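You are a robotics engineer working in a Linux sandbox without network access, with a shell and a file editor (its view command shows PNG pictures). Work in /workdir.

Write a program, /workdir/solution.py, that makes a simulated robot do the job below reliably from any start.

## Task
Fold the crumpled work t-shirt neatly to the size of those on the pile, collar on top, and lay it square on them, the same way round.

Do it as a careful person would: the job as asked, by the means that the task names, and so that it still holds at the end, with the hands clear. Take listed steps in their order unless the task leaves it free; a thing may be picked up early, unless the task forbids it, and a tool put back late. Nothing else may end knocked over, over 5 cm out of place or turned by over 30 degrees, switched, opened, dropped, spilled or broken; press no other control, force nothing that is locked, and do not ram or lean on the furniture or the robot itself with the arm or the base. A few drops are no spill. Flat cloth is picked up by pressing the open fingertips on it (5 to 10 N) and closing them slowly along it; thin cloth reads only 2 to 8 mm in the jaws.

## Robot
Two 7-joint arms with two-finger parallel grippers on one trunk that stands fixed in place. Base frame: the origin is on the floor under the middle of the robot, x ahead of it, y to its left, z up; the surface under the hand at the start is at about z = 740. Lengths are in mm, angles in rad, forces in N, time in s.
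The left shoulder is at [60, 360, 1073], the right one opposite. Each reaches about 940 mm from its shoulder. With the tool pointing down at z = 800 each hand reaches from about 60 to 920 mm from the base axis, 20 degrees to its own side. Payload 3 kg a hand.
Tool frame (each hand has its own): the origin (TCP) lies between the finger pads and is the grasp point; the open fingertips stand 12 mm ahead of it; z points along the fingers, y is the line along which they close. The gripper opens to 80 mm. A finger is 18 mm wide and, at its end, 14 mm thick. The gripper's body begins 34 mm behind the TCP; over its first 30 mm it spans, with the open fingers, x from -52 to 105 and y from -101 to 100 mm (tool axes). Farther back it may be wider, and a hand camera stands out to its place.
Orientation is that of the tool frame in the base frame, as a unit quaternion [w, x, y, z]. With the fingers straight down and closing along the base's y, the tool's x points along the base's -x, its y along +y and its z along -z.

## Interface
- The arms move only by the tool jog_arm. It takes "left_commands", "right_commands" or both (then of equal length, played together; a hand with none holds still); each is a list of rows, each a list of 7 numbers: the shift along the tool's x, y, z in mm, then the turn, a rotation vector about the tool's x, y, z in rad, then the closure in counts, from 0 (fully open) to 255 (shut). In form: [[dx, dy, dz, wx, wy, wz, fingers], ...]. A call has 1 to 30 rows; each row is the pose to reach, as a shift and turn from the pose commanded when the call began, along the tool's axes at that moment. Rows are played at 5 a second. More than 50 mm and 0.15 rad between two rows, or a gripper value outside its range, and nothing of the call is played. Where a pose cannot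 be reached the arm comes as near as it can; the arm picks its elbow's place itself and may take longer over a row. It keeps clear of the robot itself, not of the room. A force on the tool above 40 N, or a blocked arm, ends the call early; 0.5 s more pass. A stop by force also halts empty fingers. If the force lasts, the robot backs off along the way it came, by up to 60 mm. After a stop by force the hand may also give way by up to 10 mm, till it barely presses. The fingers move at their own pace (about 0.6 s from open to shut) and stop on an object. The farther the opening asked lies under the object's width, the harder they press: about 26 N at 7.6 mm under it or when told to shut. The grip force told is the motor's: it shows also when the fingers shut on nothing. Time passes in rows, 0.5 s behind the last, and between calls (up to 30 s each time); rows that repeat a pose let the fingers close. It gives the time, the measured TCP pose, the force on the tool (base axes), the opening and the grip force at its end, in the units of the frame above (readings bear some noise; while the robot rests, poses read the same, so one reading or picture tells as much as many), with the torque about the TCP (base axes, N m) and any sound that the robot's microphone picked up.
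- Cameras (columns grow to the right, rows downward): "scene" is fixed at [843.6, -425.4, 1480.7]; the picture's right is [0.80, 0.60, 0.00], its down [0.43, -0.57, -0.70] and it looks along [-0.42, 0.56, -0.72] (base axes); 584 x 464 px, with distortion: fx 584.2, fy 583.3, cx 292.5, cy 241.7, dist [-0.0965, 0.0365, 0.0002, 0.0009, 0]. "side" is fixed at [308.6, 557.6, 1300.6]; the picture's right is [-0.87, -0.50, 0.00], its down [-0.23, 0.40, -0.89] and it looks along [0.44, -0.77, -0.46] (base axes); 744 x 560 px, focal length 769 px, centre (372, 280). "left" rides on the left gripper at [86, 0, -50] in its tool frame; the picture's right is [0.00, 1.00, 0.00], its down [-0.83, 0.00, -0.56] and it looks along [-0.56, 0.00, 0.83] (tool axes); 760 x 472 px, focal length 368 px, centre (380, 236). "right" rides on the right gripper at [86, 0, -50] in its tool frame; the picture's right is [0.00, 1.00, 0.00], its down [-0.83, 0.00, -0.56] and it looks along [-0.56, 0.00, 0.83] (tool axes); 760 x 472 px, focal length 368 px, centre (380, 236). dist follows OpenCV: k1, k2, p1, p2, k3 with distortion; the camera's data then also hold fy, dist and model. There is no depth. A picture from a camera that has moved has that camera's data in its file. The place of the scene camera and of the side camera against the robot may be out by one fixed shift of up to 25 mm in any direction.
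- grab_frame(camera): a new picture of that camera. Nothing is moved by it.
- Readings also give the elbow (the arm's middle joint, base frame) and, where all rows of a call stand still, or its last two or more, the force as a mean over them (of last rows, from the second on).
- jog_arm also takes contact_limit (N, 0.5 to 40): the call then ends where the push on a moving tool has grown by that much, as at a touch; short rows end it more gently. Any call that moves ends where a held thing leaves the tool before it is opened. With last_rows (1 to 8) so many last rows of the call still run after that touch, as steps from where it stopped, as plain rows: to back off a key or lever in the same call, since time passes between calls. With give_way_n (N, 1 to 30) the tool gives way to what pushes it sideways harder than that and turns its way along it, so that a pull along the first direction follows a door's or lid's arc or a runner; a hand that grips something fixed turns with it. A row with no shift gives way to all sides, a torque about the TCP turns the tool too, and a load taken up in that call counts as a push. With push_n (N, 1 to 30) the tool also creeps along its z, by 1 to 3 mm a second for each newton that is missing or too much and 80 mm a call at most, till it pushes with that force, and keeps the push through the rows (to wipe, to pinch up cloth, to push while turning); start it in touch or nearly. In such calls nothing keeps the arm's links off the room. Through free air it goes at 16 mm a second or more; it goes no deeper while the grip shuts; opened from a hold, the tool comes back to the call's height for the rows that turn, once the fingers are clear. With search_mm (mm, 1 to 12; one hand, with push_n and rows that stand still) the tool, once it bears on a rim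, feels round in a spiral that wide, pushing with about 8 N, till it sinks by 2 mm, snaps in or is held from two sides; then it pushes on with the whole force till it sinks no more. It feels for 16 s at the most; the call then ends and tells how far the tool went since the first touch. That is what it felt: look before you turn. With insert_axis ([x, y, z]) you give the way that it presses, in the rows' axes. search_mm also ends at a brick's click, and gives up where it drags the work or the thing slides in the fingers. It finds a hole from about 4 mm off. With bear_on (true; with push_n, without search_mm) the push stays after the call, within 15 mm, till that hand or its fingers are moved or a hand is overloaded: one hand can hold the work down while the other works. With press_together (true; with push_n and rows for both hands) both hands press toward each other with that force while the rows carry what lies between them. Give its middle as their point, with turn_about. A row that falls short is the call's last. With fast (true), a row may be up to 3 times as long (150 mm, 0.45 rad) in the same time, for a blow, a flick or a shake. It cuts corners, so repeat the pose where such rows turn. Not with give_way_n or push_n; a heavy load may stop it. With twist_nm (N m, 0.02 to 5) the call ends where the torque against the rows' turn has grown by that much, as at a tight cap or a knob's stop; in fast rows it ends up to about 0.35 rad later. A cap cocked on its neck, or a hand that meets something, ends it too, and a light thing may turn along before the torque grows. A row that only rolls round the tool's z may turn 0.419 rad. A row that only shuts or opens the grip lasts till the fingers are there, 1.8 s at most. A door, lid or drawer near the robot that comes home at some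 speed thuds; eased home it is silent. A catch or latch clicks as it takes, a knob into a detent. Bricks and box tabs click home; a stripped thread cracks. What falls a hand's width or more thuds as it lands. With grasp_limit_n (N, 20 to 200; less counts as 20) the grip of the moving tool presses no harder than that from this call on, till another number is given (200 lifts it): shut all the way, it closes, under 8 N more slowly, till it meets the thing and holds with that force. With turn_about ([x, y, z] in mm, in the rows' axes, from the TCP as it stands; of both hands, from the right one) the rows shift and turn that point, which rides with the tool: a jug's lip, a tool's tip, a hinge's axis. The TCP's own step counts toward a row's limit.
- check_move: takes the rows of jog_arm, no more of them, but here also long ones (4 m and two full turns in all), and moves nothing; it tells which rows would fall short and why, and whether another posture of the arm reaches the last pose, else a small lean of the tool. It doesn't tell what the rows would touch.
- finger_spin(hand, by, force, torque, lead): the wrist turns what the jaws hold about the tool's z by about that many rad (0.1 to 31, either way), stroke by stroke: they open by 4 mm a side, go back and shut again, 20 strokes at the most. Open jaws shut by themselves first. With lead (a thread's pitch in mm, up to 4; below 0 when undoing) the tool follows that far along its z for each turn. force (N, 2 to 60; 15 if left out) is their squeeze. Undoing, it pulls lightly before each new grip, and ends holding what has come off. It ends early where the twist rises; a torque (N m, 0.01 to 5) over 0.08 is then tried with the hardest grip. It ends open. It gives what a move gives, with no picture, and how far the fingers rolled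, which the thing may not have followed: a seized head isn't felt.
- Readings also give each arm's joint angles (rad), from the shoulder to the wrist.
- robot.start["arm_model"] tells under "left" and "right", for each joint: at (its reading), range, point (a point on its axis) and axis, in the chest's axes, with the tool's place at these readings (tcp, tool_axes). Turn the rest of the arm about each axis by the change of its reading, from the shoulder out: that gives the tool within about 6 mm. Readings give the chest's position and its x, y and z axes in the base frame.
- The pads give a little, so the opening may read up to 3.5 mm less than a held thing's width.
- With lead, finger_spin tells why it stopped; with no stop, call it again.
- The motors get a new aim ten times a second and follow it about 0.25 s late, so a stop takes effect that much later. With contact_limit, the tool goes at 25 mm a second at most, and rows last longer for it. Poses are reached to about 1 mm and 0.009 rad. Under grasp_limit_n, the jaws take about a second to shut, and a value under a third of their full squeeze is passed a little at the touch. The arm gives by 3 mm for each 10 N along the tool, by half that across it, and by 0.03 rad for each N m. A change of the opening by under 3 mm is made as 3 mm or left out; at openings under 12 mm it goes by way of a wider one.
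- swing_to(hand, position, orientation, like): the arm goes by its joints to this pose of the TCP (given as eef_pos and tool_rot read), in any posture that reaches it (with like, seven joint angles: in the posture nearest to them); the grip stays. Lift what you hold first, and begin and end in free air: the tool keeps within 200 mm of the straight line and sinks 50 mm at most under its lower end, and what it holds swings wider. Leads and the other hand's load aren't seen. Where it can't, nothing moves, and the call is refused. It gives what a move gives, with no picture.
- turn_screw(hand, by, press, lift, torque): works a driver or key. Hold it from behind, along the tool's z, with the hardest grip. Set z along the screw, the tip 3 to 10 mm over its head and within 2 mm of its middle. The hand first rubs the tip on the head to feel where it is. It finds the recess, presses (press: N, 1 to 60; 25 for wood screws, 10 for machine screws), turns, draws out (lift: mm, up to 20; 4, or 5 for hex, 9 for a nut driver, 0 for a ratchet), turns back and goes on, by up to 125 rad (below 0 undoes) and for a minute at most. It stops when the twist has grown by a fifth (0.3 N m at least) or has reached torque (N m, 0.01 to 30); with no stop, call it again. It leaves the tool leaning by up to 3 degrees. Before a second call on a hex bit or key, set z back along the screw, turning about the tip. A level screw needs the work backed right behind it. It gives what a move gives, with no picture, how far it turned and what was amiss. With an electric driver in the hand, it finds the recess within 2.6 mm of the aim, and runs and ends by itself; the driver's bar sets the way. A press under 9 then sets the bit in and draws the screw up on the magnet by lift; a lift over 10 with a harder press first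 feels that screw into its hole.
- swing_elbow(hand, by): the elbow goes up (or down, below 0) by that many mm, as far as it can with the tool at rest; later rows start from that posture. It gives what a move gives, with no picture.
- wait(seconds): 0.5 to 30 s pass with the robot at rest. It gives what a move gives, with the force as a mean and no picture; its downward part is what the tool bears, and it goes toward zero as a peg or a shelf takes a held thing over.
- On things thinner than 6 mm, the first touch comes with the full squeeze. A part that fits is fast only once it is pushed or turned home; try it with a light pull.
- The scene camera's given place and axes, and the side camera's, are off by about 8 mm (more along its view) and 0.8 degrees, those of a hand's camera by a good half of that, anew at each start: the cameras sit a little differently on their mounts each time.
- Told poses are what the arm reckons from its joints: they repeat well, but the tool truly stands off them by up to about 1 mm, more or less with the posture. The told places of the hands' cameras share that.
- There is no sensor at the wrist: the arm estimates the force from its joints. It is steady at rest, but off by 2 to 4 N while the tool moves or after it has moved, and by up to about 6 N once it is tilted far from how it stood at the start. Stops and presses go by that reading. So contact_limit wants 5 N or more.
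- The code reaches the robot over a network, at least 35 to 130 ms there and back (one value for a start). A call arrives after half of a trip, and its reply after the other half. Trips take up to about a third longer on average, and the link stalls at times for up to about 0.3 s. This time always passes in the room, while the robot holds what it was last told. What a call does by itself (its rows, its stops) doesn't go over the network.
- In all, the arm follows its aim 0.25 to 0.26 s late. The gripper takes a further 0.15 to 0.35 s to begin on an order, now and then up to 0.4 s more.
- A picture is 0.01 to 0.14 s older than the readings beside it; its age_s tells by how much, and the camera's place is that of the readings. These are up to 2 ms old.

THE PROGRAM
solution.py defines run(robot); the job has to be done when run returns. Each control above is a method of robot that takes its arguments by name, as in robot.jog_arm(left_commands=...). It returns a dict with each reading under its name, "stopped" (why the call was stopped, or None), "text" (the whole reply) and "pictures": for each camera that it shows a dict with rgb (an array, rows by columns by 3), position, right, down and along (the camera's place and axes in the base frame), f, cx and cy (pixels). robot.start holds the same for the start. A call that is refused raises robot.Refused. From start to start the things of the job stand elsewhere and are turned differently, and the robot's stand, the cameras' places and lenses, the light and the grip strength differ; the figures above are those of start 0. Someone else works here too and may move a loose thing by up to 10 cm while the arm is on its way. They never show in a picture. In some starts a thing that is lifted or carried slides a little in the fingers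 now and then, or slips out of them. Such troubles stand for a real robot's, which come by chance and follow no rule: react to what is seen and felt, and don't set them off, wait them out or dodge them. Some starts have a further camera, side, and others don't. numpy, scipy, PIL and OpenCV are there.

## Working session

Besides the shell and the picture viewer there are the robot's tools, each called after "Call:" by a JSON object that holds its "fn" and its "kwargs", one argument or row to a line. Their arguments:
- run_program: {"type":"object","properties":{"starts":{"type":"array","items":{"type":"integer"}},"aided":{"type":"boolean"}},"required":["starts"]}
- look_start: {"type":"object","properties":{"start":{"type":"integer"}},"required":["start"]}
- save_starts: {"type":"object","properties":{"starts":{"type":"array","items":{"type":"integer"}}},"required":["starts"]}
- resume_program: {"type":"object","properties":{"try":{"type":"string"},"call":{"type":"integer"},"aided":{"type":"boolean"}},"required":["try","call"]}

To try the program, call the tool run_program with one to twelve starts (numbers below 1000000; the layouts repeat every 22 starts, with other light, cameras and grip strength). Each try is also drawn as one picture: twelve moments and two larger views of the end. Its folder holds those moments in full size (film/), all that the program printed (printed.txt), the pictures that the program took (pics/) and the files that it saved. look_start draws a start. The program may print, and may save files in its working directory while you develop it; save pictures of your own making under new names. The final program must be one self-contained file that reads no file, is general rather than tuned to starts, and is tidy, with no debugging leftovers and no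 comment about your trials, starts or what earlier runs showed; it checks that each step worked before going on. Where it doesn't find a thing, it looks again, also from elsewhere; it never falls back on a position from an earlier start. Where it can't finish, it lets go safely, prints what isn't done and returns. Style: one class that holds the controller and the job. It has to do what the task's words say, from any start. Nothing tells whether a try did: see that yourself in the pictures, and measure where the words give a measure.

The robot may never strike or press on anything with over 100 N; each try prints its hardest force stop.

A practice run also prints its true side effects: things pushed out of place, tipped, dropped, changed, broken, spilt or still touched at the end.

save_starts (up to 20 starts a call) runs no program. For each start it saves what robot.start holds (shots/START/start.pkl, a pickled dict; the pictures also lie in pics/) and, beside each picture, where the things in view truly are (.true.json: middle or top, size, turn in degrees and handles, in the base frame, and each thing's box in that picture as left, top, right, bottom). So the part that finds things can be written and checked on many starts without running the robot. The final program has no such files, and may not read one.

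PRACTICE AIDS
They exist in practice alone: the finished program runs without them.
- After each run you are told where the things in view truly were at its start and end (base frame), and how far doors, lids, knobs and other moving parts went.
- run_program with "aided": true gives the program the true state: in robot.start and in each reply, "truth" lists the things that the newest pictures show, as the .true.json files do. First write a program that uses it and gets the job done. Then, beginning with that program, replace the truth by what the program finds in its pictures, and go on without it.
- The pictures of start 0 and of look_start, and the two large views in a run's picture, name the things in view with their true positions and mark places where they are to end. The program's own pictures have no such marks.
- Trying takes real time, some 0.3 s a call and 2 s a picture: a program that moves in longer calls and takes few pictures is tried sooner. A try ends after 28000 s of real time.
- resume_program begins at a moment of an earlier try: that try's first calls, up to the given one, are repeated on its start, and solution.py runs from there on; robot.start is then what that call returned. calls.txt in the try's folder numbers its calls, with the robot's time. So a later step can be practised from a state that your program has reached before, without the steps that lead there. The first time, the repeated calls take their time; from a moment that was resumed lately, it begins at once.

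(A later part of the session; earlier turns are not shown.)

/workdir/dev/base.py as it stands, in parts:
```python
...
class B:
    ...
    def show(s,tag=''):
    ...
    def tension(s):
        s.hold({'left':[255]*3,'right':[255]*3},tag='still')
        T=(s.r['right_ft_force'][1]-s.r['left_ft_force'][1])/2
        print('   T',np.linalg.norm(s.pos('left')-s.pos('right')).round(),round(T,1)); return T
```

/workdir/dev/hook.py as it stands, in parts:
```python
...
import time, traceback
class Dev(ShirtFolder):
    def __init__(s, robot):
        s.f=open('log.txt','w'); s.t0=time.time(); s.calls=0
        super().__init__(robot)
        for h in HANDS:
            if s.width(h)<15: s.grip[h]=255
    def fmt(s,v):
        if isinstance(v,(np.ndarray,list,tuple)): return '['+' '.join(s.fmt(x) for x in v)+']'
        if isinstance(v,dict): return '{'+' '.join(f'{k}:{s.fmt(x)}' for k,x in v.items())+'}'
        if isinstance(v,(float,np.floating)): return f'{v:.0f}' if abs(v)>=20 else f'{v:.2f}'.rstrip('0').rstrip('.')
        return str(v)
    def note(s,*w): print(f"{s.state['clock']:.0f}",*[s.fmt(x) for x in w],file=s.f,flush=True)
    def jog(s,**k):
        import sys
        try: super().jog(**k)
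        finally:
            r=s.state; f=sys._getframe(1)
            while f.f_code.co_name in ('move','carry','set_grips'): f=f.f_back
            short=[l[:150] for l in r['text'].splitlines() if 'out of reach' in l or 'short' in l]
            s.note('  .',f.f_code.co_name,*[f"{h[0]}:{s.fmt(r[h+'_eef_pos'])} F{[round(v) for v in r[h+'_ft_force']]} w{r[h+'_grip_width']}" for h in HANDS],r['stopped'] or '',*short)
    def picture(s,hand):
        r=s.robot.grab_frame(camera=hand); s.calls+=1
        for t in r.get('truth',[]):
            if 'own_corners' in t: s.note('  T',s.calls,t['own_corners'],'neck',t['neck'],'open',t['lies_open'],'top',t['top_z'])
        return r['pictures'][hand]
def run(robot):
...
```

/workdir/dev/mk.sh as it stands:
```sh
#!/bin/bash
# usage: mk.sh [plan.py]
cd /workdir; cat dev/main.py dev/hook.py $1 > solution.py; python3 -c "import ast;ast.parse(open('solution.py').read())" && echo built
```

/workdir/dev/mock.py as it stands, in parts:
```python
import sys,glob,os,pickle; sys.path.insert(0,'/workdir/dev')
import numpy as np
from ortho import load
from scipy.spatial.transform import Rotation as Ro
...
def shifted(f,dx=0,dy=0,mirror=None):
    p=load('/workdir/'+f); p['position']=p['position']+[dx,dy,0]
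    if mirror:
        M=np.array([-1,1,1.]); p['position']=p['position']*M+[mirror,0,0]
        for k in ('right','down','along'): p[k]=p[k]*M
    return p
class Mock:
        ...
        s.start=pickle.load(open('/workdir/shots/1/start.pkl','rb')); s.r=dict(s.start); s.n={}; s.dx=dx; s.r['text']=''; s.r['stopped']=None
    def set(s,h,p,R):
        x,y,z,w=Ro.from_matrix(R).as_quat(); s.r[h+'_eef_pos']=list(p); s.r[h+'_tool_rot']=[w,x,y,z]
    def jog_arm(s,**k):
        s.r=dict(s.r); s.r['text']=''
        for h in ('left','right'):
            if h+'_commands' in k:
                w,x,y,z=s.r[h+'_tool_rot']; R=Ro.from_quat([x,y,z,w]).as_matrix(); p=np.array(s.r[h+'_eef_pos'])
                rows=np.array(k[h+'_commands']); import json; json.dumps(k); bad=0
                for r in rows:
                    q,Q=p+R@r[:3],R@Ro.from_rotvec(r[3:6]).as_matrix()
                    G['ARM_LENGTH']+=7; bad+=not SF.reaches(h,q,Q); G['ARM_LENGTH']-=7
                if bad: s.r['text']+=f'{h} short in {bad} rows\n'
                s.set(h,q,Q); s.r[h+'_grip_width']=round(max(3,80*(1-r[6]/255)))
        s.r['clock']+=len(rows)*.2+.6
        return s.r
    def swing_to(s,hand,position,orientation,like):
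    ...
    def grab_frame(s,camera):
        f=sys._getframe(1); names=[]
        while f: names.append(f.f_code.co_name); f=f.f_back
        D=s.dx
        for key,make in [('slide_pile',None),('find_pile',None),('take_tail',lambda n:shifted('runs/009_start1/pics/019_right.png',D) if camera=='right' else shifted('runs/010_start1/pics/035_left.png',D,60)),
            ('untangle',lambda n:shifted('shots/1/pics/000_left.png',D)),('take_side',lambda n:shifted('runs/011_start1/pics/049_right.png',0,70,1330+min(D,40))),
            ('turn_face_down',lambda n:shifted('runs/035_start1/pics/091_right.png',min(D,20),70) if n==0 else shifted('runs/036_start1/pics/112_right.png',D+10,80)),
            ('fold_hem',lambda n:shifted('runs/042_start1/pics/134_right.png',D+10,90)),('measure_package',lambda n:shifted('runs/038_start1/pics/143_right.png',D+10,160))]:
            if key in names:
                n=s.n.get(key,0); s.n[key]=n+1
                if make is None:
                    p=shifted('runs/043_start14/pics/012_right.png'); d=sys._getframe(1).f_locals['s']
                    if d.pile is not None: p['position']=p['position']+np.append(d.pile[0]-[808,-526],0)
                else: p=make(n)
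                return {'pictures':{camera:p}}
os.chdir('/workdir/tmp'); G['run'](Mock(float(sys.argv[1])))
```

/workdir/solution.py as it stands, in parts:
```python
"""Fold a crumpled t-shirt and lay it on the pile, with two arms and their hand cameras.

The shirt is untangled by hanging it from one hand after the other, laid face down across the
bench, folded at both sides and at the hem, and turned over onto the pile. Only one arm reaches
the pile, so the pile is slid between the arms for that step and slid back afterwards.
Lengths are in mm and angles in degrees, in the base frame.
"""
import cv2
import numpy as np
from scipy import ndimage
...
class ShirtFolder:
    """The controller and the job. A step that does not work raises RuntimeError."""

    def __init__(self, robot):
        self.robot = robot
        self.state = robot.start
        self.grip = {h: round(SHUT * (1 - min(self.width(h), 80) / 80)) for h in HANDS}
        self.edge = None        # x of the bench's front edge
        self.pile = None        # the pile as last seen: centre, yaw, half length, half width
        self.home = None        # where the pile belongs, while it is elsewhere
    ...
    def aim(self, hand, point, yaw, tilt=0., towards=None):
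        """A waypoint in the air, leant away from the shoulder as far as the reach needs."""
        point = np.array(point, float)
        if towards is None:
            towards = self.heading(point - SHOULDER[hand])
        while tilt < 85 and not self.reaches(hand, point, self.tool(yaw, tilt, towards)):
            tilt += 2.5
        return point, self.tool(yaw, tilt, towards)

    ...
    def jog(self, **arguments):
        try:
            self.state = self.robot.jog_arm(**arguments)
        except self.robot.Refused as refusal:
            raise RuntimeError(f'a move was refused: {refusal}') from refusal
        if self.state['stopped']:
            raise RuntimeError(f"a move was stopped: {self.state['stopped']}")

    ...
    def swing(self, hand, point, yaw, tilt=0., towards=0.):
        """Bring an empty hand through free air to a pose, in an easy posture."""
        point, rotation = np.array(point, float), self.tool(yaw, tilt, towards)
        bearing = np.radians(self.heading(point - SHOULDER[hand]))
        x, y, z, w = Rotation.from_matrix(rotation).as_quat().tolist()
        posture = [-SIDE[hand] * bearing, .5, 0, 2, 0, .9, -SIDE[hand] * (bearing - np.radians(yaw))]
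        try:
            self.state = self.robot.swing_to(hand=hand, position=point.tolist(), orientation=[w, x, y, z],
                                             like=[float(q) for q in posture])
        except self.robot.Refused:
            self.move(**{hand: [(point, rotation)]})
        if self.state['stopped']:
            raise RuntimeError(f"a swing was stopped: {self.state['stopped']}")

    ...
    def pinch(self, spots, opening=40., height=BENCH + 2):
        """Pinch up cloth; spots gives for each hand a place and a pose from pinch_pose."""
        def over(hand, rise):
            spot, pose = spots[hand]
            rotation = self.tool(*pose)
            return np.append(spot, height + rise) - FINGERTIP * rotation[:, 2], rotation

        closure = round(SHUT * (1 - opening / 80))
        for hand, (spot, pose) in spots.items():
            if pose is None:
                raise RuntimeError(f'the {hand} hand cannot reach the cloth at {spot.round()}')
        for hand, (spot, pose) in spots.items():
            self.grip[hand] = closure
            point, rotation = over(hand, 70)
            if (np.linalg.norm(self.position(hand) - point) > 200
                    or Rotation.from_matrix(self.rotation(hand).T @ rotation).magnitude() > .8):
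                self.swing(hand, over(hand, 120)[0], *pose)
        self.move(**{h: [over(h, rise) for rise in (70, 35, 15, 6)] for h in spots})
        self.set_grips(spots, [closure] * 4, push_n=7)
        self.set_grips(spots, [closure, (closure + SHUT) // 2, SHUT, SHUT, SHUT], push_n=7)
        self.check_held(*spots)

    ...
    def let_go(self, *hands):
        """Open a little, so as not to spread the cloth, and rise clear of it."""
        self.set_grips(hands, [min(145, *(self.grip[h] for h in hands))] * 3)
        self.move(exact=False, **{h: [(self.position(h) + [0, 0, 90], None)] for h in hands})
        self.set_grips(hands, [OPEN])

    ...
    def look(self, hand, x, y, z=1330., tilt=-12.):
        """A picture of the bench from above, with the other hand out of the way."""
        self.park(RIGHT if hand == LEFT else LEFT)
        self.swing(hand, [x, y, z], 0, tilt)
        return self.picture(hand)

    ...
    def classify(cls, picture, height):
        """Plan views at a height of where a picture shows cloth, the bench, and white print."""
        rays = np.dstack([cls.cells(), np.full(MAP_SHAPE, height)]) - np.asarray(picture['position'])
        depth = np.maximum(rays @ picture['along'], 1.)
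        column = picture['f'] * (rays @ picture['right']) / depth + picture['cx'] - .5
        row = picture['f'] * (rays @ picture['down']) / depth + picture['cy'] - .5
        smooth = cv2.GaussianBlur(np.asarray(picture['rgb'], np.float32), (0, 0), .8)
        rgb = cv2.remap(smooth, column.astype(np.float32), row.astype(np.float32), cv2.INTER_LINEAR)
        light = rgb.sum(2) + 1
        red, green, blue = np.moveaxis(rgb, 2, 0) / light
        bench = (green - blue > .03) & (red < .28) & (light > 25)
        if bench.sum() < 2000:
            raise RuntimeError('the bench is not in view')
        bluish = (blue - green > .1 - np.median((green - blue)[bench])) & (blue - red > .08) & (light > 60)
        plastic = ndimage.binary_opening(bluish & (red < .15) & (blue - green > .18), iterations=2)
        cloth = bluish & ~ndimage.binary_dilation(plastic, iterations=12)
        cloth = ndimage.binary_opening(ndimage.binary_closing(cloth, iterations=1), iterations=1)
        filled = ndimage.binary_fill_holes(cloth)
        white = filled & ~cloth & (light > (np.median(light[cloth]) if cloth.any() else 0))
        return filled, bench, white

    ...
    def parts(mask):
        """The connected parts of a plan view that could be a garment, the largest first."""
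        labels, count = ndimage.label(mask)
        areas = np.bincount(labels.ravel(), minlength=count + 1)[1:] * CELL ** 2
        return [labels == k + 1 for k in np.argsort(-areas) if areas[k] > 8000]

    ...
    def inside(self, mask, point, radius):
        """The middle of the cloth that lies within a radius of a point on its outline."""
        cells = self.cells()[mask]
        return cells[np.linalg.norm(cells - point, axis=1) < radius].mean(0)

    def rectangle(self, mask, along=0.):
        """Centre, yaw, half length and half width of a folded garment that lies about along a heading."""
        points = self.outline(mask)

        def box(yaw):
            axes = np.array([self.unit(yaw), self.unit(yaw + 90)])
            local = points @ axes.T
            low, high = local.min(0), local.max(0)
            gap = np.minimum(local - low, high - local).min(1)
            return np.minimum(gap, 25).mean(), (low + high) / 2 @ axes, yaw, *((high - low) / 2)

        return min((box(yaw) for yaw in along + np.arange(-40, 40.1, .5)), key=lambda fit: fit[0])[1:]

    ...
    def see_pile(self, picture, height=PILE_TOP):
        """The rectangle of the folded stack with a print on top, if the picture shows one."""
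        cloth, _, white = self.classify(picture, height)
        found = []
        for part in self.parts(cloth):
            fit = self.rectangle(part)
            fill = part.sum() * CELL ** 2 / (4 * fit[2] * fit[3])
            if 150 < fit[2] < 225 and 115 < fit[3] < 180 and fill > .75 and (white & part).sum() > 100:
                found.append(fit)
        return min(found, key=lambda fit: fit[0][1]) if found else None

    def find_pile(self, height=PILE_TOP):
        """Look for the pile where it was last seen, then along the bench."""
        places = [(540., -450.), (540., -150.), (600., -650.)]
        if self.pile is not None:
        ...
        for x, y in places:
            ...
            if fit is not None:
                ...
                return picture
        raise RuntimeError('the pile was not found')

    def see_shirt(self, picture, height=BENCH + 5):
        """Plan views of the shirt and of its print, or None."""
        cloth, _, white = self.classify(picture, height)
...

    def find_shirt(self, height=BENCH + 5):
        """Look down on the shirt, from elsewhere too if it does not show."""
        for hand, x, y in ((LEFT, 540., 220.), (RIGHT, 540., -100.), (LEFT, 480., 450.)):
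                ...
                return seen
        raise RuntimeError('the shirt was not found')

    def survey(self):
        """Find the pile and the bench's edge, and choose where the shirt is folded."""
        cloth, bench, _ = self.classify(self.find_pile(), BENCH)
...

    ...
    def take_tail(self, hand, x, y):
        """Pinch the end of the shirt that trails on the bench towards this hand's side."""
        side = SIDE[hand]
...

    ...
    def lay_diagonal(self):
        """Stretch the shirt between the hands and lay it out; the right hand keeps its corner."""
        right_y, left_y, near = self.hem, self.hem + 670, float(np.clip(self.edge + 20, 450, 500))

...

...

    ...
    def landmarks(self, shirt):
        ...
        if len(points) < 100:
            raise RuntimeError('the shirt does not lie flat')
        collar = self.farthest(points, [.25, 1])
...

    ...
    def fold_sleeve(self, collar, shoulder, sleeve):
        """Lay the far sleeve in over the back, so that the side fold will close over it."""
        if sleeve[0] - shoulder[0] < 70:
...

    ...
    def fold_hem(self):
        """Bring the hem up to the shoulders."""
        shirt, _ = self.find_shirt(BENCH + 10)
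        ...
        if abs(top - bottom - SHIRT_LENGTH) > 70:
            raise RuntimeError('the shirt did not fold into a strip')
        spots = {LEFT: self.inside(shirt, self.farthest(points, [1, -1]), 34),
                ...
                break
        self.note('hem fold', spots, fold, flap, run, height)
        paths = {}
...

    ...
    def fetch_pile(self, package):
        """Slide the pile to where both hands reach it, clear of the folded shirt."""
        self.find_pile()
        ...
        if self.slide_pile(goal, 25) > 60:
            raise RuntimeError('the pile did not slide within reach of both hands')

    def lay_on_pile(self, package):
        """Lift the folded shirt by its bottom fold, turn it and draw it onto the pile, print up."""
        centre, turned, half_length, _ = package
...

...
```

View /workdir/tmp/v.png

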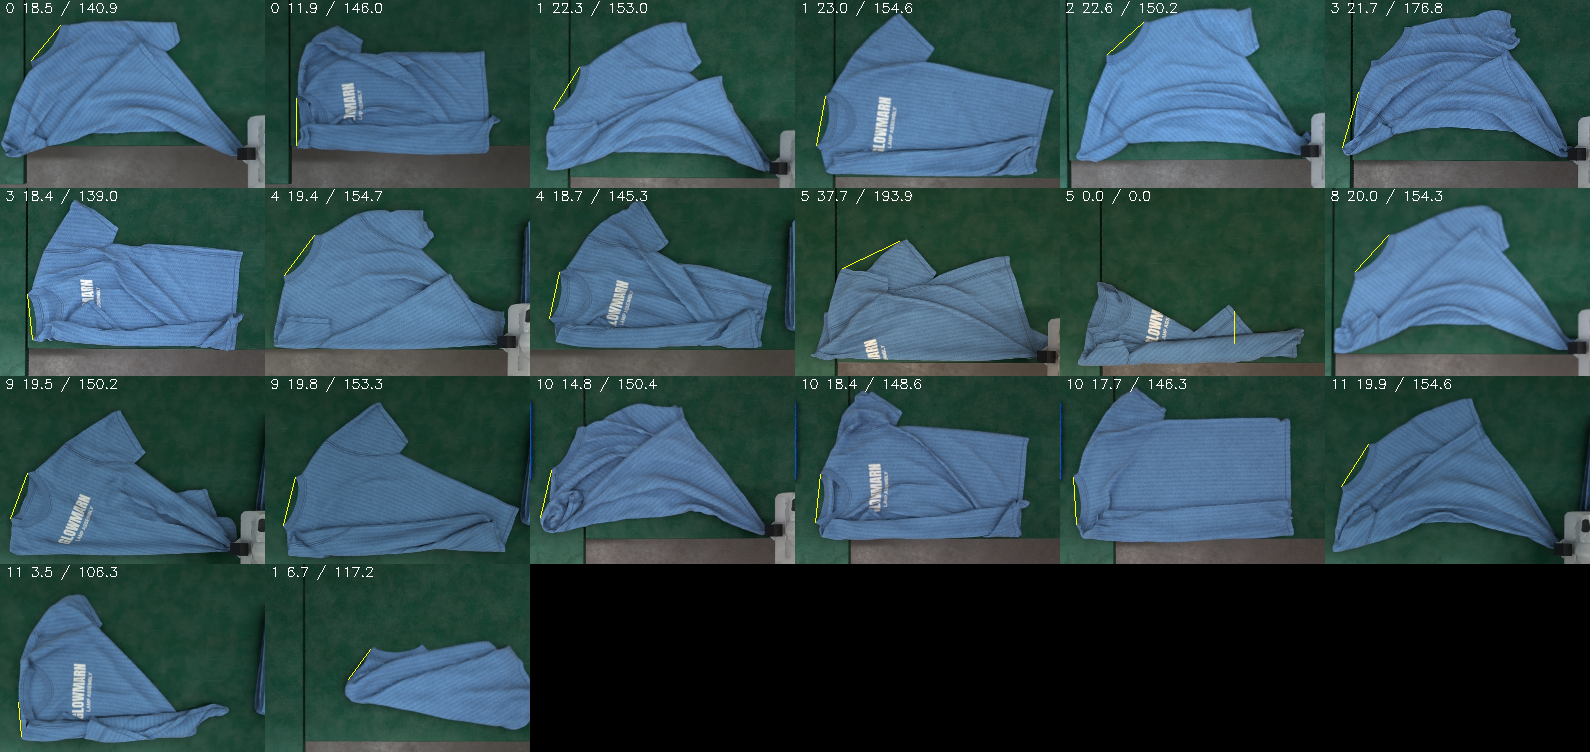

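```bash
cd /workdir && cat > dev/main.py <<'E'
"""Fold a crumpled t-shirt and lay it on the pile, with two arms and their hand cameras.

The shirt is untangled by hanging it from one hand after the other, laid face down across the
bench, folded at both sides and at the hem, and turned over onto the pile. Only one arm reaches
the pile, so the pile is slid between the arms for that step and slid back afterwards.

Lengths are in mm and angles in degrees, in the base frame. A hand's pose is its point, its yaw
and its lean: the angle of the fingers from straight down, as a vector that points their way.
"""
import cv2
import numpy as np
from scipy import ndimage
from scipy.spatial.transform import Rotation

LEFT, RIGHT = 'left', 'right'
HANDS = (LEFT, RIGHT)
OTHER = {LEFT: RIGHT, RIGHT: LEFT}
SIDE = {LEFT: 1, RIGHT: -1}
OPEN, SHUT = 0, 255
UPRIGHT = (0., 0.)
DOWN = np.diag([-1., 1., -1.])

# Arm geometry.
SHOULDER = {LEFT: np.array([60., 360., 1073.]), RIGHT: np.array([60., -360., 1073.])}
TOOL_LENGTH, WRIST_OFFSET, ARM_LENGTH, FINGERTIP = 210., 88., 706., 12.

# Heights of the bench and of the top of the pile.
BENCH, PILE_TOP = 740., 779.

# Plan view of the bench: its corner, the size of a cell and the number of cells.
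MAP_CORNER, CELL, MAP_SHAPE = np.array([250., -950.]), 2., (450, 850)

# The flat shirt: its length, its neck opening, and distances from its middle line.
SHIRT_LENGTH, NECK_WIDTH, NECK_DEPTH = 660., 150., 20.
SIDE_SEAM, SLEEVE_TIP = 235., 352.

# The folded shirt.
HALF_WIDTH, FOLDED_LENGTH = 138., 359.


class ShirtFolder:
    """The controller and the job. A step that does not work raises RuntimeError."""

    def __init__(self, robot):
        self.robot = robot
        self.state = robot.start
        self.grip = {h: round(SHUT * (1 - min(self.width(h), 80) / 80)) for h in HANDS}
        self.edge = None        # x of the bench's front edge
        self.near = None        # x planned for the shirt's near fold
        self.hem = None         # y planned for the shirt's hem
        self.pile = None        # the pile as last seen: centre, yaw, half length, half width
        self.home = None        # where the pile belongs, while it is elsewhere
        self.loaded = False     # whether the shirt lies on the pile

    def note(self, *words):
        pass

    # ---------------------------------------------------------------- geometry

    @staticmethod
    def unit(angle):
        return np.array([np.cos(np.radians(angle)), np.sin(np.radians(angle))])

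    @staticmethod
    def heading(vector):
        return np.degrees(np.arctan2(vector[1], vector[0]))

    @staticmethod
    def tool(yaw, lean):
        tilt = Rotation.from_rotvec(np.radians([lean[1], -lean[0], 0]))
        return (tilt * Rotation.from_euler('z', yaw, degrees=True)).as_matrix() @ DOWN

    @staticmethod
    def fingers(lean):
        """The way the fingers point."""
        tilt = np.radians(np.linalg.norm(lean))
        return np.append(np.radians(lean) * np.sinc(tilt / np.pi), -np.cos(tilt))

    def reaches(self, hand, point, lean):
        axis = self.fingers(lean)
        arm = point - TOOL_LENGTH * axis - SHOULDER[hand]
        along = arm @ axis
        return np.hypot(along, np.linalg.norm(arm - along * axis) - WRIST_OFFSET) <= ARM_LENGTH

    def reaching_lean(self, hand, point, lean):
        """The lean, bent away from the shoulder as far as the reach to a point needs."""
        outmost = 80 * self.unit(self.heading(point - SHOULDER[hand]))
        for share in np.linspace(0, 1, 81):
            bent = (1 - share) * np.asarray(lean) + share * outmost
            if self.reaches(hand, point, bent):
                break
        return bent

    def pinch_attitude(self, hand, spot, yaws):
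        """A yaw and a lean with which both fingertips reach a spot on the bench, or None."""
        for yaw in yaws:
            camera_down = self.unit(yaw) @ (spot - SHOULDER[hand][:2]) > 0
            for tilt in np.arange(5, 21 if camera_down else 36, 2.5):
                lean = tilt * self.unit(yaw if camera_down else yaw + 180)
                if self.reaches(hand, np.append(spot, BENCH) - FINGERTIP * self.fingers(lean), lean):
                    return yaw, lean
        return None

    # ---------------------------------------------------------------- motion

    def position(self, hand):
        return np.array(self.state[hand + '_eef_pos'], float)

    def rotation(self, hand):
        w, x, y, z = self.state[hand + '_tool_rot']
        return Rotation.from_quat([x, y, z, w]).as_matrix()

    def attitude(self, hand):
        """The measured yaw, within the wrist's range, and the lean."""
        rotation = self.rotation(hand)
        lean = np.degrees(np.arccos(np.clip(-rotation[2, 2], -1, 1))) * self.unit(self.heading(rotation[:, 2]))
        yaw = self.heading((DOWN @ self.tool(0, lean).T @ rotation @ DOWN)[:, 0])
        lowest = -180 - SIDE[hand] * 60
        return (yaw - lowest) % 360 + lowest, lean

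    def width(self, hand):
        return self.state[hand + '_grip_width']

    def jog(self, **arguments):
        try:
            self.state = self.robot.jog_arm(**arguments)
        except self.robot.Refused as refusal:
            raise RuntimeError(f'a move was refused: {refusal}') from refusal
        if self.state['stopped']:
            raise RuntimeError(f"a move was stopped: {self.state['stopped']}")

    def rows(self, paths, step):
        """For each hand, the points and rotations of the rows that lead through its waypoints."""
        now = {h: np.hstack([self.position(h), *self.attitude(h)]) for h in paths}
        rows = [{h: (self.position(h), self.rotation(h)) for h in paths}]

        def add(start, goal, low, high, depth=0):
            row = {}
            for hand in paths:
                pose = start[hand] + high * (goal[hand] - start[hand])
                row[hand] = pose[:3], self.tool(pose[3], self.reaching_lean(hand, pose[:3], pose[4:]))
            turn = max(Rotation.from_matrix(rows[-1][h][1].T @ row[h][1]).magnitude() for h in paths)
            if turn > .14 and depth < 4:
                add(start, goal, low, (low + high) / 2, depth + 1)
                add(start, goal, (low + high) / 2, high, depth + 1)
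            else:
                rows.append(row)

        for waypoints in zip(*paths.values()):
            goal = {h: np.hstack([old if new is None else new
                                  for old, new in zip(np.split(now[h], [3, 4]), (*waypoint, None, None))])
                    for h, waypoint in zip(paths, waypoints)}
            count = max(np.ceil(max(np.linalg.norm((goal[h] - now[h])[:3]) / step,
                                    np.linalg.norm((goal[h] - now[h])[3:]) / 7.5, 1)) for h in paths)
            for k in np.arange(count):
                add(now, goal, k / count, (k + 1) / count)
            now = goal
        return rows[1:]

    def move(self, step=45., **paths):
        """Take the hands together through waypoints (point, yaw, lean); what is left out is kept."""
        rows = self.rows(paths, step)
        for first in range(0, len(rows), 30):
            part, commands = rows[first:first + 30], {}
            for hand in paths:
                start, turned = self.position(hand), self.rotation(hand)
                commands[hand + '_commands'] = [
                    [*(turned.T @ (row[hand][0] - start)).tolist(),
                     *Rotation.from_matrix(turned.T @ row[hand][1]).as_rotvec().tolist(), self.grip[hand]]
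                    for row in part]
            self.jog(**commands)
            for hand in paths:
                if np.linalg.norm(self.position(hand) - part[-1][hand][0]) > 25:
                    raise RuntimeError(f'the {hand} hand did not reach {part[-1][hand][0].round()}')

    def shift(self, hand, *offset):
        return self.position(hand) + offset

    def set_grips(self, hands, closures, **options):
        self.grip.update({h: int(closures[-1]) for h in hands})
        self.jog(**{h + '_commands': [[0, 0, 0, 0, 0, 0, int(c)] for c in closures] for h in hands}, **options)

    def swing(self, hand, point, yaw, lean=UPRIGHT):
        """Bring an empty hand through free air to a pose, in an easy posture."""
        point = np.array(point, float)
        lean = self.reaching_lean(hand, point, lean)
        bearing = np.radians(self.heading(point - SHOULDER[hand]))
        x, y, z, w = Rotation.from_matrix(self.tool(yaw, lean)).as_quat().tolist()
        posture = [-SIDE[hand] * bearing, .5, 0, 2, 0, .9, -SIDE[hand] * (bearing - np.radians(yaw))]
        try:
            self.state = self.robot.swing_to(hand=hand, position=point.tolist(), orientation=[w, x, y, z],
                                             like=[float(q) for q in posture])
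        except self.robot.Refused:
            self.note('swing refused', hand, point, yaw, lean)
            self.move(**{hand: [(point, yaw, lean)]})
        if self.state['stopped']:
            raise RuntimeError(f"a swing was stopped: {self.state['stopped']}")

    def park(self, hand):
        place = np.array([400., SIDE[hand] * 540., 1150.])
        if np.linalg.norm(self.position(hand) - place) > 20:
            self.swing(hand, place, -SIDE[hand] * 45)

    def close_on_cloth(self, hands, closure):
        """Press the open fingertips on the cloth and shut them along it."""
        self.set_grips(hands, [closure] * 4, push_n=7)
        for _ in range(3):
            try:
                return self.set_grips(hands, [(closure + SHUT) // 2, SHUT, SHUT, SHUT], push_n=7)
            except RuntimeError:
                closure = SHUT
        self.set_grips(hands, [SHUT] * 3)

    def pinch(self, targets, opening=40., height=BENCH + 2):
        """Pinch up cloth. For each hand, targets has a spot, the way further into the cloth from
        there, and the yaws to choose from. A hand that misses tries again further in."""
        closure, hands, spots = round(SHUT * (1 - opening / 80)), list(targets), {}
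        for attempt in range(3):
            paths = {}
            for hand in hands:
                spot, inward, yaws = targets[hand]
                spots[hand] = spot + 9 * attempt * np.asarray(inward) / np.linalg.norm(inward)
                attitude = self.pinch_attitude(hand, spots[hand], yaws)
                if attitude is None:
                    raise RuntimeError(f'the {hand} hand cannot reach the cloth at {spot.round()}')
                point = np.append(spots[hand], height) - FINGERTIP * self.fingers(attitude[1])
                paths[hand] = [(point + [0, 0, rise], *attitude) for rise in (120, 70, 35, 15, 6)]
                self.grip[hand] = closure
            for hand in hands if attempt == 0 else ():
                self.swing(hand, *paths[hand][0])
            self.move(**{h: paths[h][2 if attempt else 1:] for h in hands})
            self.close_on_cloth(hands, closure)
            hands = [h for h in hands if self.width(h) < 1.2]
            if not hands:
                return spots
            self.note('missed', hands)
            self.set_grips(hands, [closure] * 2)
            self.move(**{h: [(self.shift(h, 0, 0, 30),)] for h in hands})
        raise RuntimeError(f'the {hands[0]} hand did not catch the cloth')

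    def carry(self, step=45., **paths):
        self.move(step, **paths)
        for hand in paths:
            if self.width(hand) < .7:
                raise RuntimeError(f'the cloth slipped from the {hand} hand')

    def let_go(self, *hands):
        """Open a little, so as not to spread the cloth, and rise clear of it."""
        self.set_grips(hands, [145] * 3)
        self.move(**{h: [(self.shift(h, 0, 0, 90),)] for h in hands})
        self.set_grips(hands, [OPEN])

    def tension(self):
        self.set_grips(HANDS, [SHUT] * 3)
        return (self.state['right_ft_force'][1] - self.state['left_ft_force'][1]) / 2

    def stretch(self, most, step):
        """Widen the slack cloth between the hands until it pulls; returns the span."""
        slack = self.tension()
        while (span := self.position(LEFT)[1] - self.position(RIGHT)[1]) < most:
            self.carry(12, left=[(self.shift(LEFT, 0, step, 0),)])
            pull = self.tension() - slack
            self.note('pull', span + step, pull)
            if pull > 2.5:
                return span + step
        return span

    @staticmethod
    def arc(start, end, rise, yaw, lean, count=6):
        """Waypoints of a low arc that folds cloth over towards the robot."""
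        angles = np.pi * np.arange(1, count + 1) / count
        return [(np.append(start + t * (end - start), BENCH + 29 + rise * np.sin(angle)), yaw,
                 (1 - t) * lean + t * np.array([-20., 0.]))
                for angle, t in zip(angles, (1 - np.cos(angles)) / 2)]

    # ---------------------------------------------------------------- vision

    def picture(self, hand):
        return self.robot.grab_frame(camera=hand)['pictures'][hand]

    def look(self, hand, x, y, z=1330.):
        """A picture of the bench from above, with the other hand out of the way."""
        self.park(OTHER[hand])
        self.swing(hand, [x, y, z], 0, (-12., 0.))
        return self.picture(hand)

    @staticmethod
    def cells():
        return MAP_CORNER + CELL * np.stack(np.indices(MAP_SHAPE), -1)

    def classify(self, picture, height):
        """Plan views at a height of where a picture shows cloth, the bench, and white print."""
        rays = np.dstack([self.cells(), np.full(MAP_SHAPE, height)]) - np.asarray(picture['position'])
        depth = np.maximum(rays @ picture['along'], 1.)
        column = picture['f'] * (rays @ picture['right']) / depth + picture['cx'] - .5
        row = picture['f'] * (rays @ picture['down']) / depth + picture['cy'] - .5
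        smooth = cv2.GaussianBlur(np.asarray(picture['rgb'], np.float32), (0, 0), .8)
        rgb = cv2.remap(smooth, column.astype(np.float32), row.astype(np.float32), cv2.INTER_LINEAR)
        light = rgb.sum(2) + 1
        red, green, blue = np.moveaxis(rgb, 2, 0) / light
        bench = (green - blue > .03) & (red < .28) & (light > 25)
        if bench.sum() < 2000:
            raise RuntimeError('the bench is not in view')
        bluish = (blue - green > .1 - np.median((green - blue)[bench])) & (blue - red > .08) & (light > 60)
        plastic = ndimage.binary_opening(bluish & (red < .15) & (blue - green > .18), iterations=2)
        cloth = bluish & ~ndimage.binary_dilation(plastic, iterations=12)
        cloth = ndimage.binary_opening(ndimage.binary_closing(cloth))
        filled = ndimage.binary_fill_holes(cloth)
        white = filled & ~cloth & (light > (np.median(light[cloth]) if cloth.any() else 0))
        return filled, bench, white

    @staticmethod
    def area(mask):
        return mask.sum() * CELL ** 2

    @staticmethod
    def parts(mask):
        """The connected parts of a plan view that could be a garment, the largest first."""
        labels, count = ndimage.label(mask)
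        areas = np.bincount(labels.ravel(), minlength=count + 1)[1:] * CELL ** 2
        return [labels == k + 1 for k in np.argsort(-areas) if areas[k] > 8000]

    @staticmethod
    def outline(mask):
        contours, _ = cv2.findContours(mask.astype(np.uint8), cv2.RETR_EXTERNAL, cv2.CHAIN_APPROX_NONE)
        points = MAP_CORNER + CELL * max(contours, key=len)[:, 0, ::-1]
        return ndimage.gaussian_filter1d(points, 1.2, axis=0, mode='wrap')

    @staticmethod
    def farthest(points, direction):
        if not len(points):
            raise RuntimeError('the shirt has not the shape that was expected')
        return points[np.argmax(points @ np.asarray(direction, float))]

    def inside(self, mask, point, radius):
        """The middle of the cloth that lies within a radius of a point on its outline."""
        cells = self.cells()[mask]
        return cells[np.linalg.norm(cells - point, axis=1) < radius].mean(0)

    def extent(self, mask, axis, at, half=12.):
        """Where a plan view begins and ends along an axis, in a band at a place on the other axis."""
        first, last = np.round((np.array([at - half, at + half]) - MAP_CORNER[1 - axis]) / CELL).astype(int)
        band = np.moveaxis(mask, axis, 0)[:, first:last + 1]
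        band = band[:, band.any(0)]
        if not band.size:
            raise RuntimeError('the shirt has not the shape that was expected')
        ends = np.median(np.argmax(band, 0)), len(band) - 1 - np.median(np.argmax(band[::-1], 0))
        return MAP_CORNER[axis] + CELL * np.array(ends)

    def neck(self, mask, facing, within):
        """The two collar tips, the farther first, of a neck opening that faces about a heading."""
        points = self.outline(mask)
        hull = np.sort(cv2.convexHull(points.astype(np.float32), returnPoints=False)[:, 0])
        best = 6., None
        for first, last in zip(hull, np.append(hull[1:], hull[0] + len(points))):
            pocket = points[np.arange(first, last + 1) % len(points)]
            chord = np.linalg.norm(pocket[-1] - pocket[0])
            if chord < 100:
                continue
            along = (pocket[-1] - pocket[0]) / chord
            outward = np.array([along[1], -along[0]])
            outward *= np.sign(outward @ (pocket[0] - points.mean(0)))
            share = (pocket - pocket[0]) @ along / chord
            misfit = (pocket[0] - pocket) @ outward - 4 * NECK_DEPTH * share * (1 - share)
            score = abs(chord - NECK_WIDTH) / 12 + np.sqrt(np.mean(misfit ** 2)) / 1.8
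            if score < best[0] and outward @ self.unit(facing) > self.unit(within)[0]:
                best = score, sorted(pocket[[0, -1]], key=lambda tip: -tip[0])
        self.note('neck', best)
        return best[1]

    def on_shoulder(self, points, tips, distance):
        """The point of the outline at a distance from the far collar tip, away from the neck."""
        away = (tips[0] - tips[1]) / np.linalg.norm(tips[0] - tips[1])
        ring = points[np.abs(np.linalg.norm(points - tips[0], axis=1) - distance) < 2.5]
        return self.farthest(ring[(ring - tips[0]) @ away > .5 * distance], [-away[1], away[0]])

    def rectangle(self, mask, along=0.):
        """Centre, yaw, half length and half width of a folded garment that lies about along a heading."""
        points = self.outline(mask)

        def box(yaw):
            axes = np.array([self.unit(yaw), self.unit(yaw + 90)])
            local = points @ axes.T
            low, high = local.min(0), local.max(0)
            gap = np.minimum(local - low, high - local).min(1)
            return np.minimum(gap, 25).mean(), (low + high) / 2 @ axes, yaw, *((high - low) / 2)

        return min((box(yaw) for yaw in along + np.arange(-40, 40.1, .5)), key=lambda fit: fit[0])[1:]

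    def footprint(self, margin):
        centre, yaw, half_length, half_width = self.pile
        cells = self.cells() - centre
        return ((np.abs(cells @ self.unit(yaw)) < half_length + margin)
                & (np.abs(cells @ self.unit(yaw + 90)) < half_width + margin))

    def see_pile(self, picture):
        """The rectangle of the folded stack with a print on top, if the picture shows one."""
        cloth, _, white = self.classify(picture, PILE_TOP + 8 * self.loaded)
        found = []
        for part in self.parts(cloth):
            fit = self.rectangle(part)
            if (150 < fit[2] < 225 and 115 < fit[3] < 180 and self.area(part) > 3 * fit[2] * fit[3]
                    and self.area(white & part) > 400):
                found.append(fit)
        return min(found, key=lambda fit: fit[0][1]) if found else None

    def find_pile(self):
        """Look for the pile where it was last seen, then along the bench."""
        places = [(560., -450.), (540., -150.), (600., -650.)]
        if self.pile is not None:
            places.insert(0, (np.clip(self.pile[0][0] - 110, 500, 680), min(self.pile[0][1], -50)))
        for x, y in places:
            picture = self.look(RIGHT, x, y, 1270.)
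            fit = self.see_pile(picture)
            if fit is not None:
                self.pile = fit
                self.note('pile', fit)
                return picture
        raise RuntimeError('the pile was not found')

    def see_shirt(self, picture, height=BENCH + 5):
        """Plan views of the shirt and of its print, or None."""
        cloth, _, white = self.classify(picture, height)
        pile = self.footprint(25)
        parts = [part for part in self.parts(cloth) if (part & pile).sum() < .6 * part.sum()]
        parts = self.parts(parts[0] & ~pile) if parts else []
        return (parts[0], white & parts[0]) if parts else None

    def find_shirt(self, height=BENCH + 5):
        """Look down on the shirt, from elsewhere too if it does not show."""
        for hand, x, y in ((LEFT, 560., 240.), (RIGHT, 540., -100.), (LEFT, 480., 450.)):
            seen = self.see_shirt(self.look(hand, x, y), height)
            if seen is not None:
                return seen
        raise RuntimeError('the shirt was not found')

    def survey(self):
        """Find the pile and the bench's edge, and choose where the shirt is folded."""
        cloth, bench, _ = self.classify(self.find_pile(), BENCH)
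        centre, yaw, half_length, half_width = self.pile
        self.edge = self.extent(ndimage.binary_opening(cloth | bench, iterations=4), 0, centre[1] + 150, 150)[0]
        self.near = float(np.clip(self.edge - 5, 440, max(480, self.edge - 38)))
        pile_side = centre[1] + half_width + half_length * abs(self.unit(yaw)[1])
        left_limit = SHOULDER[LEFT][1] - np.sqrt(860 ** 2 - (self.near + 230 - SHOULDER[LEFT][0]) ** 2)
        self.hem = max(-200., pile_side + 70, left_limit)
        self.note('edge', self.edge, 'near', self.near, 'hem', self.hem)

    # ---------------------------------------------------------------- untangling

    def hang_and_trail(self, hand, x, end_y):
        """Let the shirt hang from a hand and trail it over the bench, its lowest point last."""
        side = SIDE[hand]
        yaw, top_y = -side * 90, end_y - side * 430
        self.carry(**{hand: [(self.shift(hand, 0, 0, 200), yaw),
                             ([x, (self.position(hand)[1] + top_y) / 2, 1300], yaw, (40, 0)),
                             ([x, top_y, 1540], yaw, (60, -side * 25))]})
        self.set_grips([hand], [SHUT] * 3)
        self.carry(35, **{hand: [([x, end_y - side * 130, 1340], yaw, (45, 0)), ([x, end_y, 1250], yaw, (30, 0))]})

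    def take_tail(self, hand, x, y):
        """Pinch the end of the shirt that trails on the bench towards this hand's side."""
        side = SIDE[hand]
        for further in (0, 120):
            self.swing(hand, [x - 20, y + side * further, 1020], -side * 90, (0, side * 20))
            seen = self.see_shirt(self.picture(hand))
            if seen is not None:
                tip = self.farthest(self.outline(seen[0]), [0, side])
                if side * (tip[1] - self.position(hand)[1]) < 170:
                    spot = self.inside(seen[0], tip, 25)
                    self.note('tail', hand, tip, spot)
                    return self.pinch({hand: (spot, spot - tip, [-side * 90])}, 36.)
        raise RuntimeError('the lowest point of the shirt was not found')

    def untangle(self):
        """From the collar's end of a heap to a hem corner in the right hand and a sleeve in the left."""
        shirt, _ = self.find_shirt(BENCH + 12)
        points = self.outline(shirt)
        tips = self.neck(shirt, 0, 180)
        end = -1 if tips is not None and np.mean(tips, 0)[1] < points[:, 1].mean() - 50 else 1
        points = points[(points[:, 0] > self.edge + 15) & (np.linalg.norm(points - SHOULDER[LEFT][:2], axis=1) < 830)]
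        tip = self.farthest(points, [0, end])
        spot = self.inside(shirt, tip, 50)
        self.note('heap', end, spot)
        self.pinch({LEFT: (spot, spot - tip, [-90, -180])}, 50., BENCH + 6)
        x = max(570., self.edge + 90)
        self.hang_and_trail(LEFT, x, 400.)
        self.take_tail(RIGHT, x, 40.)
        self.carry(right=[(self.shift(RIGHT, 0, 0, 120),)])
        self.set_grips([LEFT], [OPEN] * 3)
        self.park(LEFT)
        self.hang_and_trail(RIGHT, x, self.hem - 40)
        self.take_tail(LEFT, x, self.hem + 350)

    def lay_diagonal(self):
        """Stretch the shirt between the hands and lay it out; the right hand keeps its corner."""
        self.carry(left=[(self.shift(LEFT, 0, 0, 150),), ([640, self.hem + 610, 1280], -90, (30, 0))],
                   right=[(None,), ([640, self.hem, 1280], 90, (30, 0))])
        y = {RIGHT: self.hem, LEFT: self.hem + self.stretch(730, 30)}
        near = float(np.clip(self.edge - 20, 440, 510))
        for step, *points in ((45, (900, 1270, 60)), (35, (910, 1200, 55), (near + 70, 830, 0), (near, 775, 0))):
            self.carry(step, **{h: [([x, y[h], z], None, (tilt, 0)) for x, z, tilt in points] for h in HANDS})
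        self.let_go(LEFT)

    def take_side(self):
        """Take the shoulder on the side of the held hem corner, and lay the shirt out by both."""
        self.swing(LEFT, [560, self.hem + 480, 1280], 0, (-10, 0))
        seen = self.see_shirt(self.picture(LEFT))
        tips = seen and self.neck(seen[0], 50, 40)
        if tips is None:
            raise RuntimeError('the collar does not show on the spread shirt')
        points = self.outline(seen[0])
        for distance in (100, 70, 40):
            point = self.on_shoulder(points, tips, distance)
            spot = self.inside(seen[0], point, 28)
            if self.pinch_attitude(LEFT, spot, [0]):
                break
        self.note('shoulder', distance, spot)
        self.pinch({LEFT: (spot, spot - point, [0, -180])})
        self.lift_by_side(560)
        self.lay_by_side(self.stretch(635, 20), 70 + .9 * distance, min(self.near + HALF_WIDTH, 600))

    # ---------------------------------------------------------------- folding

    def lift_by_side(self, span):
        """Hang the shirt from a shoulder in the left hand and a hem corner in the right."""
        y = {RIGHT: self.hem + 18, LEFT: self.hem + 18 + span}
        self.carry(**{h: [(self.shift(h, -10, 0, 100),), ([620, y[h], 1150], None, (20, 0)),
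                          ([640, y[h], 1370 + 15 * (h == RIGHT)], None, (30, 0))] for h in HANDS})

    def lay_by_side(self, span, shoulder, middle):
        """Draw the hanging shirt flat towards the robot, its middle line to an x, and fold the held
        side back onto it. The left hand holds it as far from its middle line as shoulder says."""
        y = {RIGHT: self.hem + 18, LEFT: self.hem + 18 + span}
        turn = {LEFT: middle - shoulder + 24, RIGHT: middle - SIDE_SEAM + 28}
        self.carry(35, **{h: [([x, y[h], z + 15 * (h == RIGHT)], None, (tilt, 0))
                              for x, z, tilt in ((880, 1370, 65), (940, 1290, 70))] for h in HANDS})
        self.carry(35, **{h: [([min(940, middle + 300), y[h], 1190], None, (50, 0)),
                              ([turn[h] + 150, y[h], 860], None, UPRIGHT),
                              ([turn[h], y[h], BENCH + 35],)] for h in HANDS})
        back = {h: max(2 * (self.near + 4 - turn[h]), 40) for h in HANDS}
        self.carry(20, **{h: [([turn[h] + share * back[h], y[h], BENCH + 33 + rise * back[h]], None, (tilt, 0))
                              for share, rise, tilt in ((.1, .23, 0), (.47, .36, 0), (.85, .19, -15), (1, 0, -15))]
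                          for h in HANDS})
        self.let_go(*HANDS)

    def landmarks(self, shirt):
        """The middle of the neck, and the shoulder, sleeve tip and hem corner on the far side."""
        tips = self.neck(shirt, 90, 30)
        if tips is None:
            raise RuntimeError('the collar does not show on the flat shirt')
        points = self.outline(shirt)
        across = (tips[0] - tips[1]) / np.linalg.norm(tips[0] - tips[1])
        down = np.array([across[1], -across[0]])
        neck = tips[0] - NECK_WIDTH / 2 * across
        shoulder = self.on_shoulder(points, tips, 138)
        hem = self.farthest(points, across + 1.2 * down)
        sleeve = self.farthest(points[(points - neck) @ down < 330], across - .25 * down)
        self.note('marks', neck, self.heading(across), shoulder, sleeve, hem, 'area', self.area(shirt))
        if not (540 < np.linalg.norm(hem - shoulder) < 680 and (hem - neck) @ across > 40):
            raise RuntimeError('the shirt does not lie flat')
        return neck, shoulder, sleeve, hem

    def lies_ready(self, shirt, neck, shoulder, sleeve, hem):
        """Whether the shirt lies smooth and straight, with its near side folded to the right width."""
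        near, far = np.transpose([self.extent(shirt, 0, neck[1] - v) for v in (100, 220, 340, 460, 580)]) - neck[0]
        self.note('flat', near, far, sleeve - neck, hem - neck)
        return (115 < -near[:3].min() < 162 and np.ptp(near[:3]) < 22 and near[3:].min() > near[:3].min() - 12
                and np.abs(far[2:] - SIDE_SEAM).max() < 40 and abs(neck[1] - hem[1] - SHIRT_LENGTH) < 40)

    def take_far_side(self, shoulder, hem):
        return self.pinch({LEFT: (shoulder + [-6, -13], [-.4, -1], [0, -180]),
                           RIGHT: (hem + [-14, 16], [-.4, 1], [0, 180])})

    def turn_face_down(self):
        """Turn the shirt over by its far side until it lies ready, with the print underneath."""
        for turns in range(6):
            shirt, white = self.find_shirt()
            marks = self.landmarks(shirt)
            face_up = self.area(white) > 600
            self.note('white', self.area(white))
            if turns and not face_up and self.lies_ready(shirt, *marks):
                return shirt, *marks
            spots = self.take_far_side(marks[1], marks[3])
            span = np.linalg.norm(spots[LEFT] - spots[RIGHT]) + 25
            self.lift_by_side(span)
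            self.lay_by_side(span, 195, min(self.near + HALF_WIDTH, np.inf if face_up else 600))
        raise RuntimeError('the shirt does not come to lie smooth and face down')

    def fold_sleeve(self, shoulder, sleeve):
        """Lay the far sleeve in over the back, so that the side fold will close over it."""
        if sleeve[0] - shoulder[0] < 60:
            return
        tip, root = sleeve + [-24, -4], shoulder + [0, -14]
        for share in np.arange(0, .61, .05):
            spot = tip + share * (root - tip)
            if self.pinch_attitude(LEFT, spot, [0, -180]):
                break
        spot = self.pinch({LEFT: (spot, [-1, -.3], [0, -180])})[LEFT]
        end = np.array([shoulder[0] - 30, spot[1] - 38])
        self.carry(30, left=self.arc(spot, end, .4 * (spot[0] - end[0]), *self.attitude(LEFT)))
        self.let_go(LEFT)

    def fold_far_side(self, shirt, neck, shoulder, hem):
        """Fold the far side in. The hem's end goes a little further, as the cloth between lags."""
        near = self.extent(shirt, 0, neck[1] - 220, 100)[0]
        far = neck[0] + HALF_WIDTH + .4 * (HALF_WIDTH - (neck[0] - near))
        spots, paths = self.take_far_side(shoulder, hem), {}
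        for hand, middle in ((LEFT, far + 12), (RIGHT, far - 18)):
            start = spots[hand] + [0, SIDE[hand] * 16]
            end = np.array([2 * middle - start[0], start[1] + SIDE[hand] * 3])
            paths[hand] = [(np.append(start, BENCH + 30),),
                           *self.arc(start, end, .4 * (start[0] - end[0]), *self.attitude(hand))]
        self.note('far fold', near, far, spots, [path[-1][0] for path in paths.values()])
        self.carry(25, **paths)
        self.let_go(*HANDS)

    def fold_hem(self):
        """Bring the hem up to the shoulders."""
        shirt, _ = self.find_shirt(BENCH + 10)
        bottom, top = np.percentile(self.outline(shirt)[:, 1], [0, 100])
        self.note('strip', bottom, top, [self.extent(shirt, 0, top - v) for v in (60, 120, 220, 340, 460, 580)])
        if abs(top - bottom - SHIRT_LENGTH) > 70:
            raise RuntimeError('the shirt did not fold into a strip')
        near, far = self.extent(shirt, 0, bottom + 55)
        x = {LEFT: far - 20, RIGHT: max(near + 20, self.edge + 14)}
        spots = {h: np.array([x[h], self.extent(shirt, 1, x[h])[0] + 15]) for h in HANDS}
        spots = self.pinch({LEFT: (spots[LEFT], [-.3, 1], [-180, -200, -213]), RIGHT: (spots[RIGHT], [.3, 1], [10])},
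                           50., BENCH + 5)
        fold = top - FOLDED_LENGTH + 10
        flap = {h: fold - spots[h][1] for h in HANDS}
        for height in np.arange(50, 260, 5):
            run = {h: np.sqrt(flap[h] ** 2 - (height - 50) ** 2) for h in HANDS}
            point = np.array([spots[RIGHT][0], fold + run[RIGHT], BENCH + height])
            lean = self.reaching_lean(RIGHT, point, UPRIGHT)
            if np.linalg.norm(lean) < min(25 + .55 * (height - 50), 62):
                break
        self.note('hem fold', spots, fold, run, height, lean)
        paths = {}
        for hand, yaw in ((LEFT, -180), (RIGHT, 40)):
            (x, start), end = spots[hand], fold + run[hand]
            paths[hand] = [([x, start + 10, BENCH + 60],), ([x, start + 90, BENCH + 110],),
                           ([x, fold, BENCH + max(115, height)], None, UPRIGHT),
                           ([x, end - 70, BENCH + max(100, height)], yaw), ([x, end, BENCH + height],)]
        self.carry(30, **paths)
        self.let_go(*HANDS)

    def measure_package(self):
        shirt, _ = self.find_shirt(BENCH + 15)
        fit = self.rectangle(shirt, 90)
        self.note('package', fit, 'fill', self.area(shirt) / (4 * fit[2] * fit[3]))
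        return fit

    # ---------------------------------------------------------------- the pile

    def strokes(self, wanted):
        """Ways to push the pile about along a vector: hand, yaw, lean, start, direction and a cost."""
        centre, yaw, half_length, half_width = self.pile
        for turn, depth in ((90, half_width), (-90, half_width), (0, half_length), (180, half_length)):
            normal, across = self.unit(yaw + turn), self.unit(yaw + turn + 90)
            if wanted @ normal < 10:
                continue
            tilts = (20, 10) if self.loaded else (0, -10) if turn == 90 else (0,)
            for slant in np.clip(wanted @ across / (wanted @ normal), -.45, .45) * np.array([1, .7, .4, 0]):
                direction = (normal + slant * across) / np.hypot(1, slant)
                for aside in (0, 12, 25):
                    start = centre - (depth + 9) * normal + (aside * np.sign(slant) - depth * slant) * across
                    for hand in HANDS:
                        for rank, tilt in enumerate(tilts):
                            yield (hand, yaw - SIDE[hand] * 90 * (turn % 180 != 0), tilt * normal, start, direction,
                                   aside / 8 + 6 * rank + 3 * (hand == LEFT))

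    def push_once(self, goal):
        """Make the stroke that brings the pile nearest to a goal. False if none would help."""
        wanted, best = goal - self.pile[0], (8., None)
        for hand, yaw, lean, start, direction, cost in self.strokes(wanted):
            lengths = np.arange(-30, min(wanted @ direction, 330) + 1, 5)
            fine = [self.reaches(hand, np.append(start + s * direction, BENCH + 29), lean) for s in lengths]
            if len(fine) > 7 and all(fine[:8]):
                length = lengths[np.argmin(fine + [False]) - 1]
                gain = np.linalg.norm(wanted) - np.linalg.norm(wanted - length * direction) - cost
                if gain > best[0]:
                    best = gain, (hand, yaw, lean, start, direction, length)
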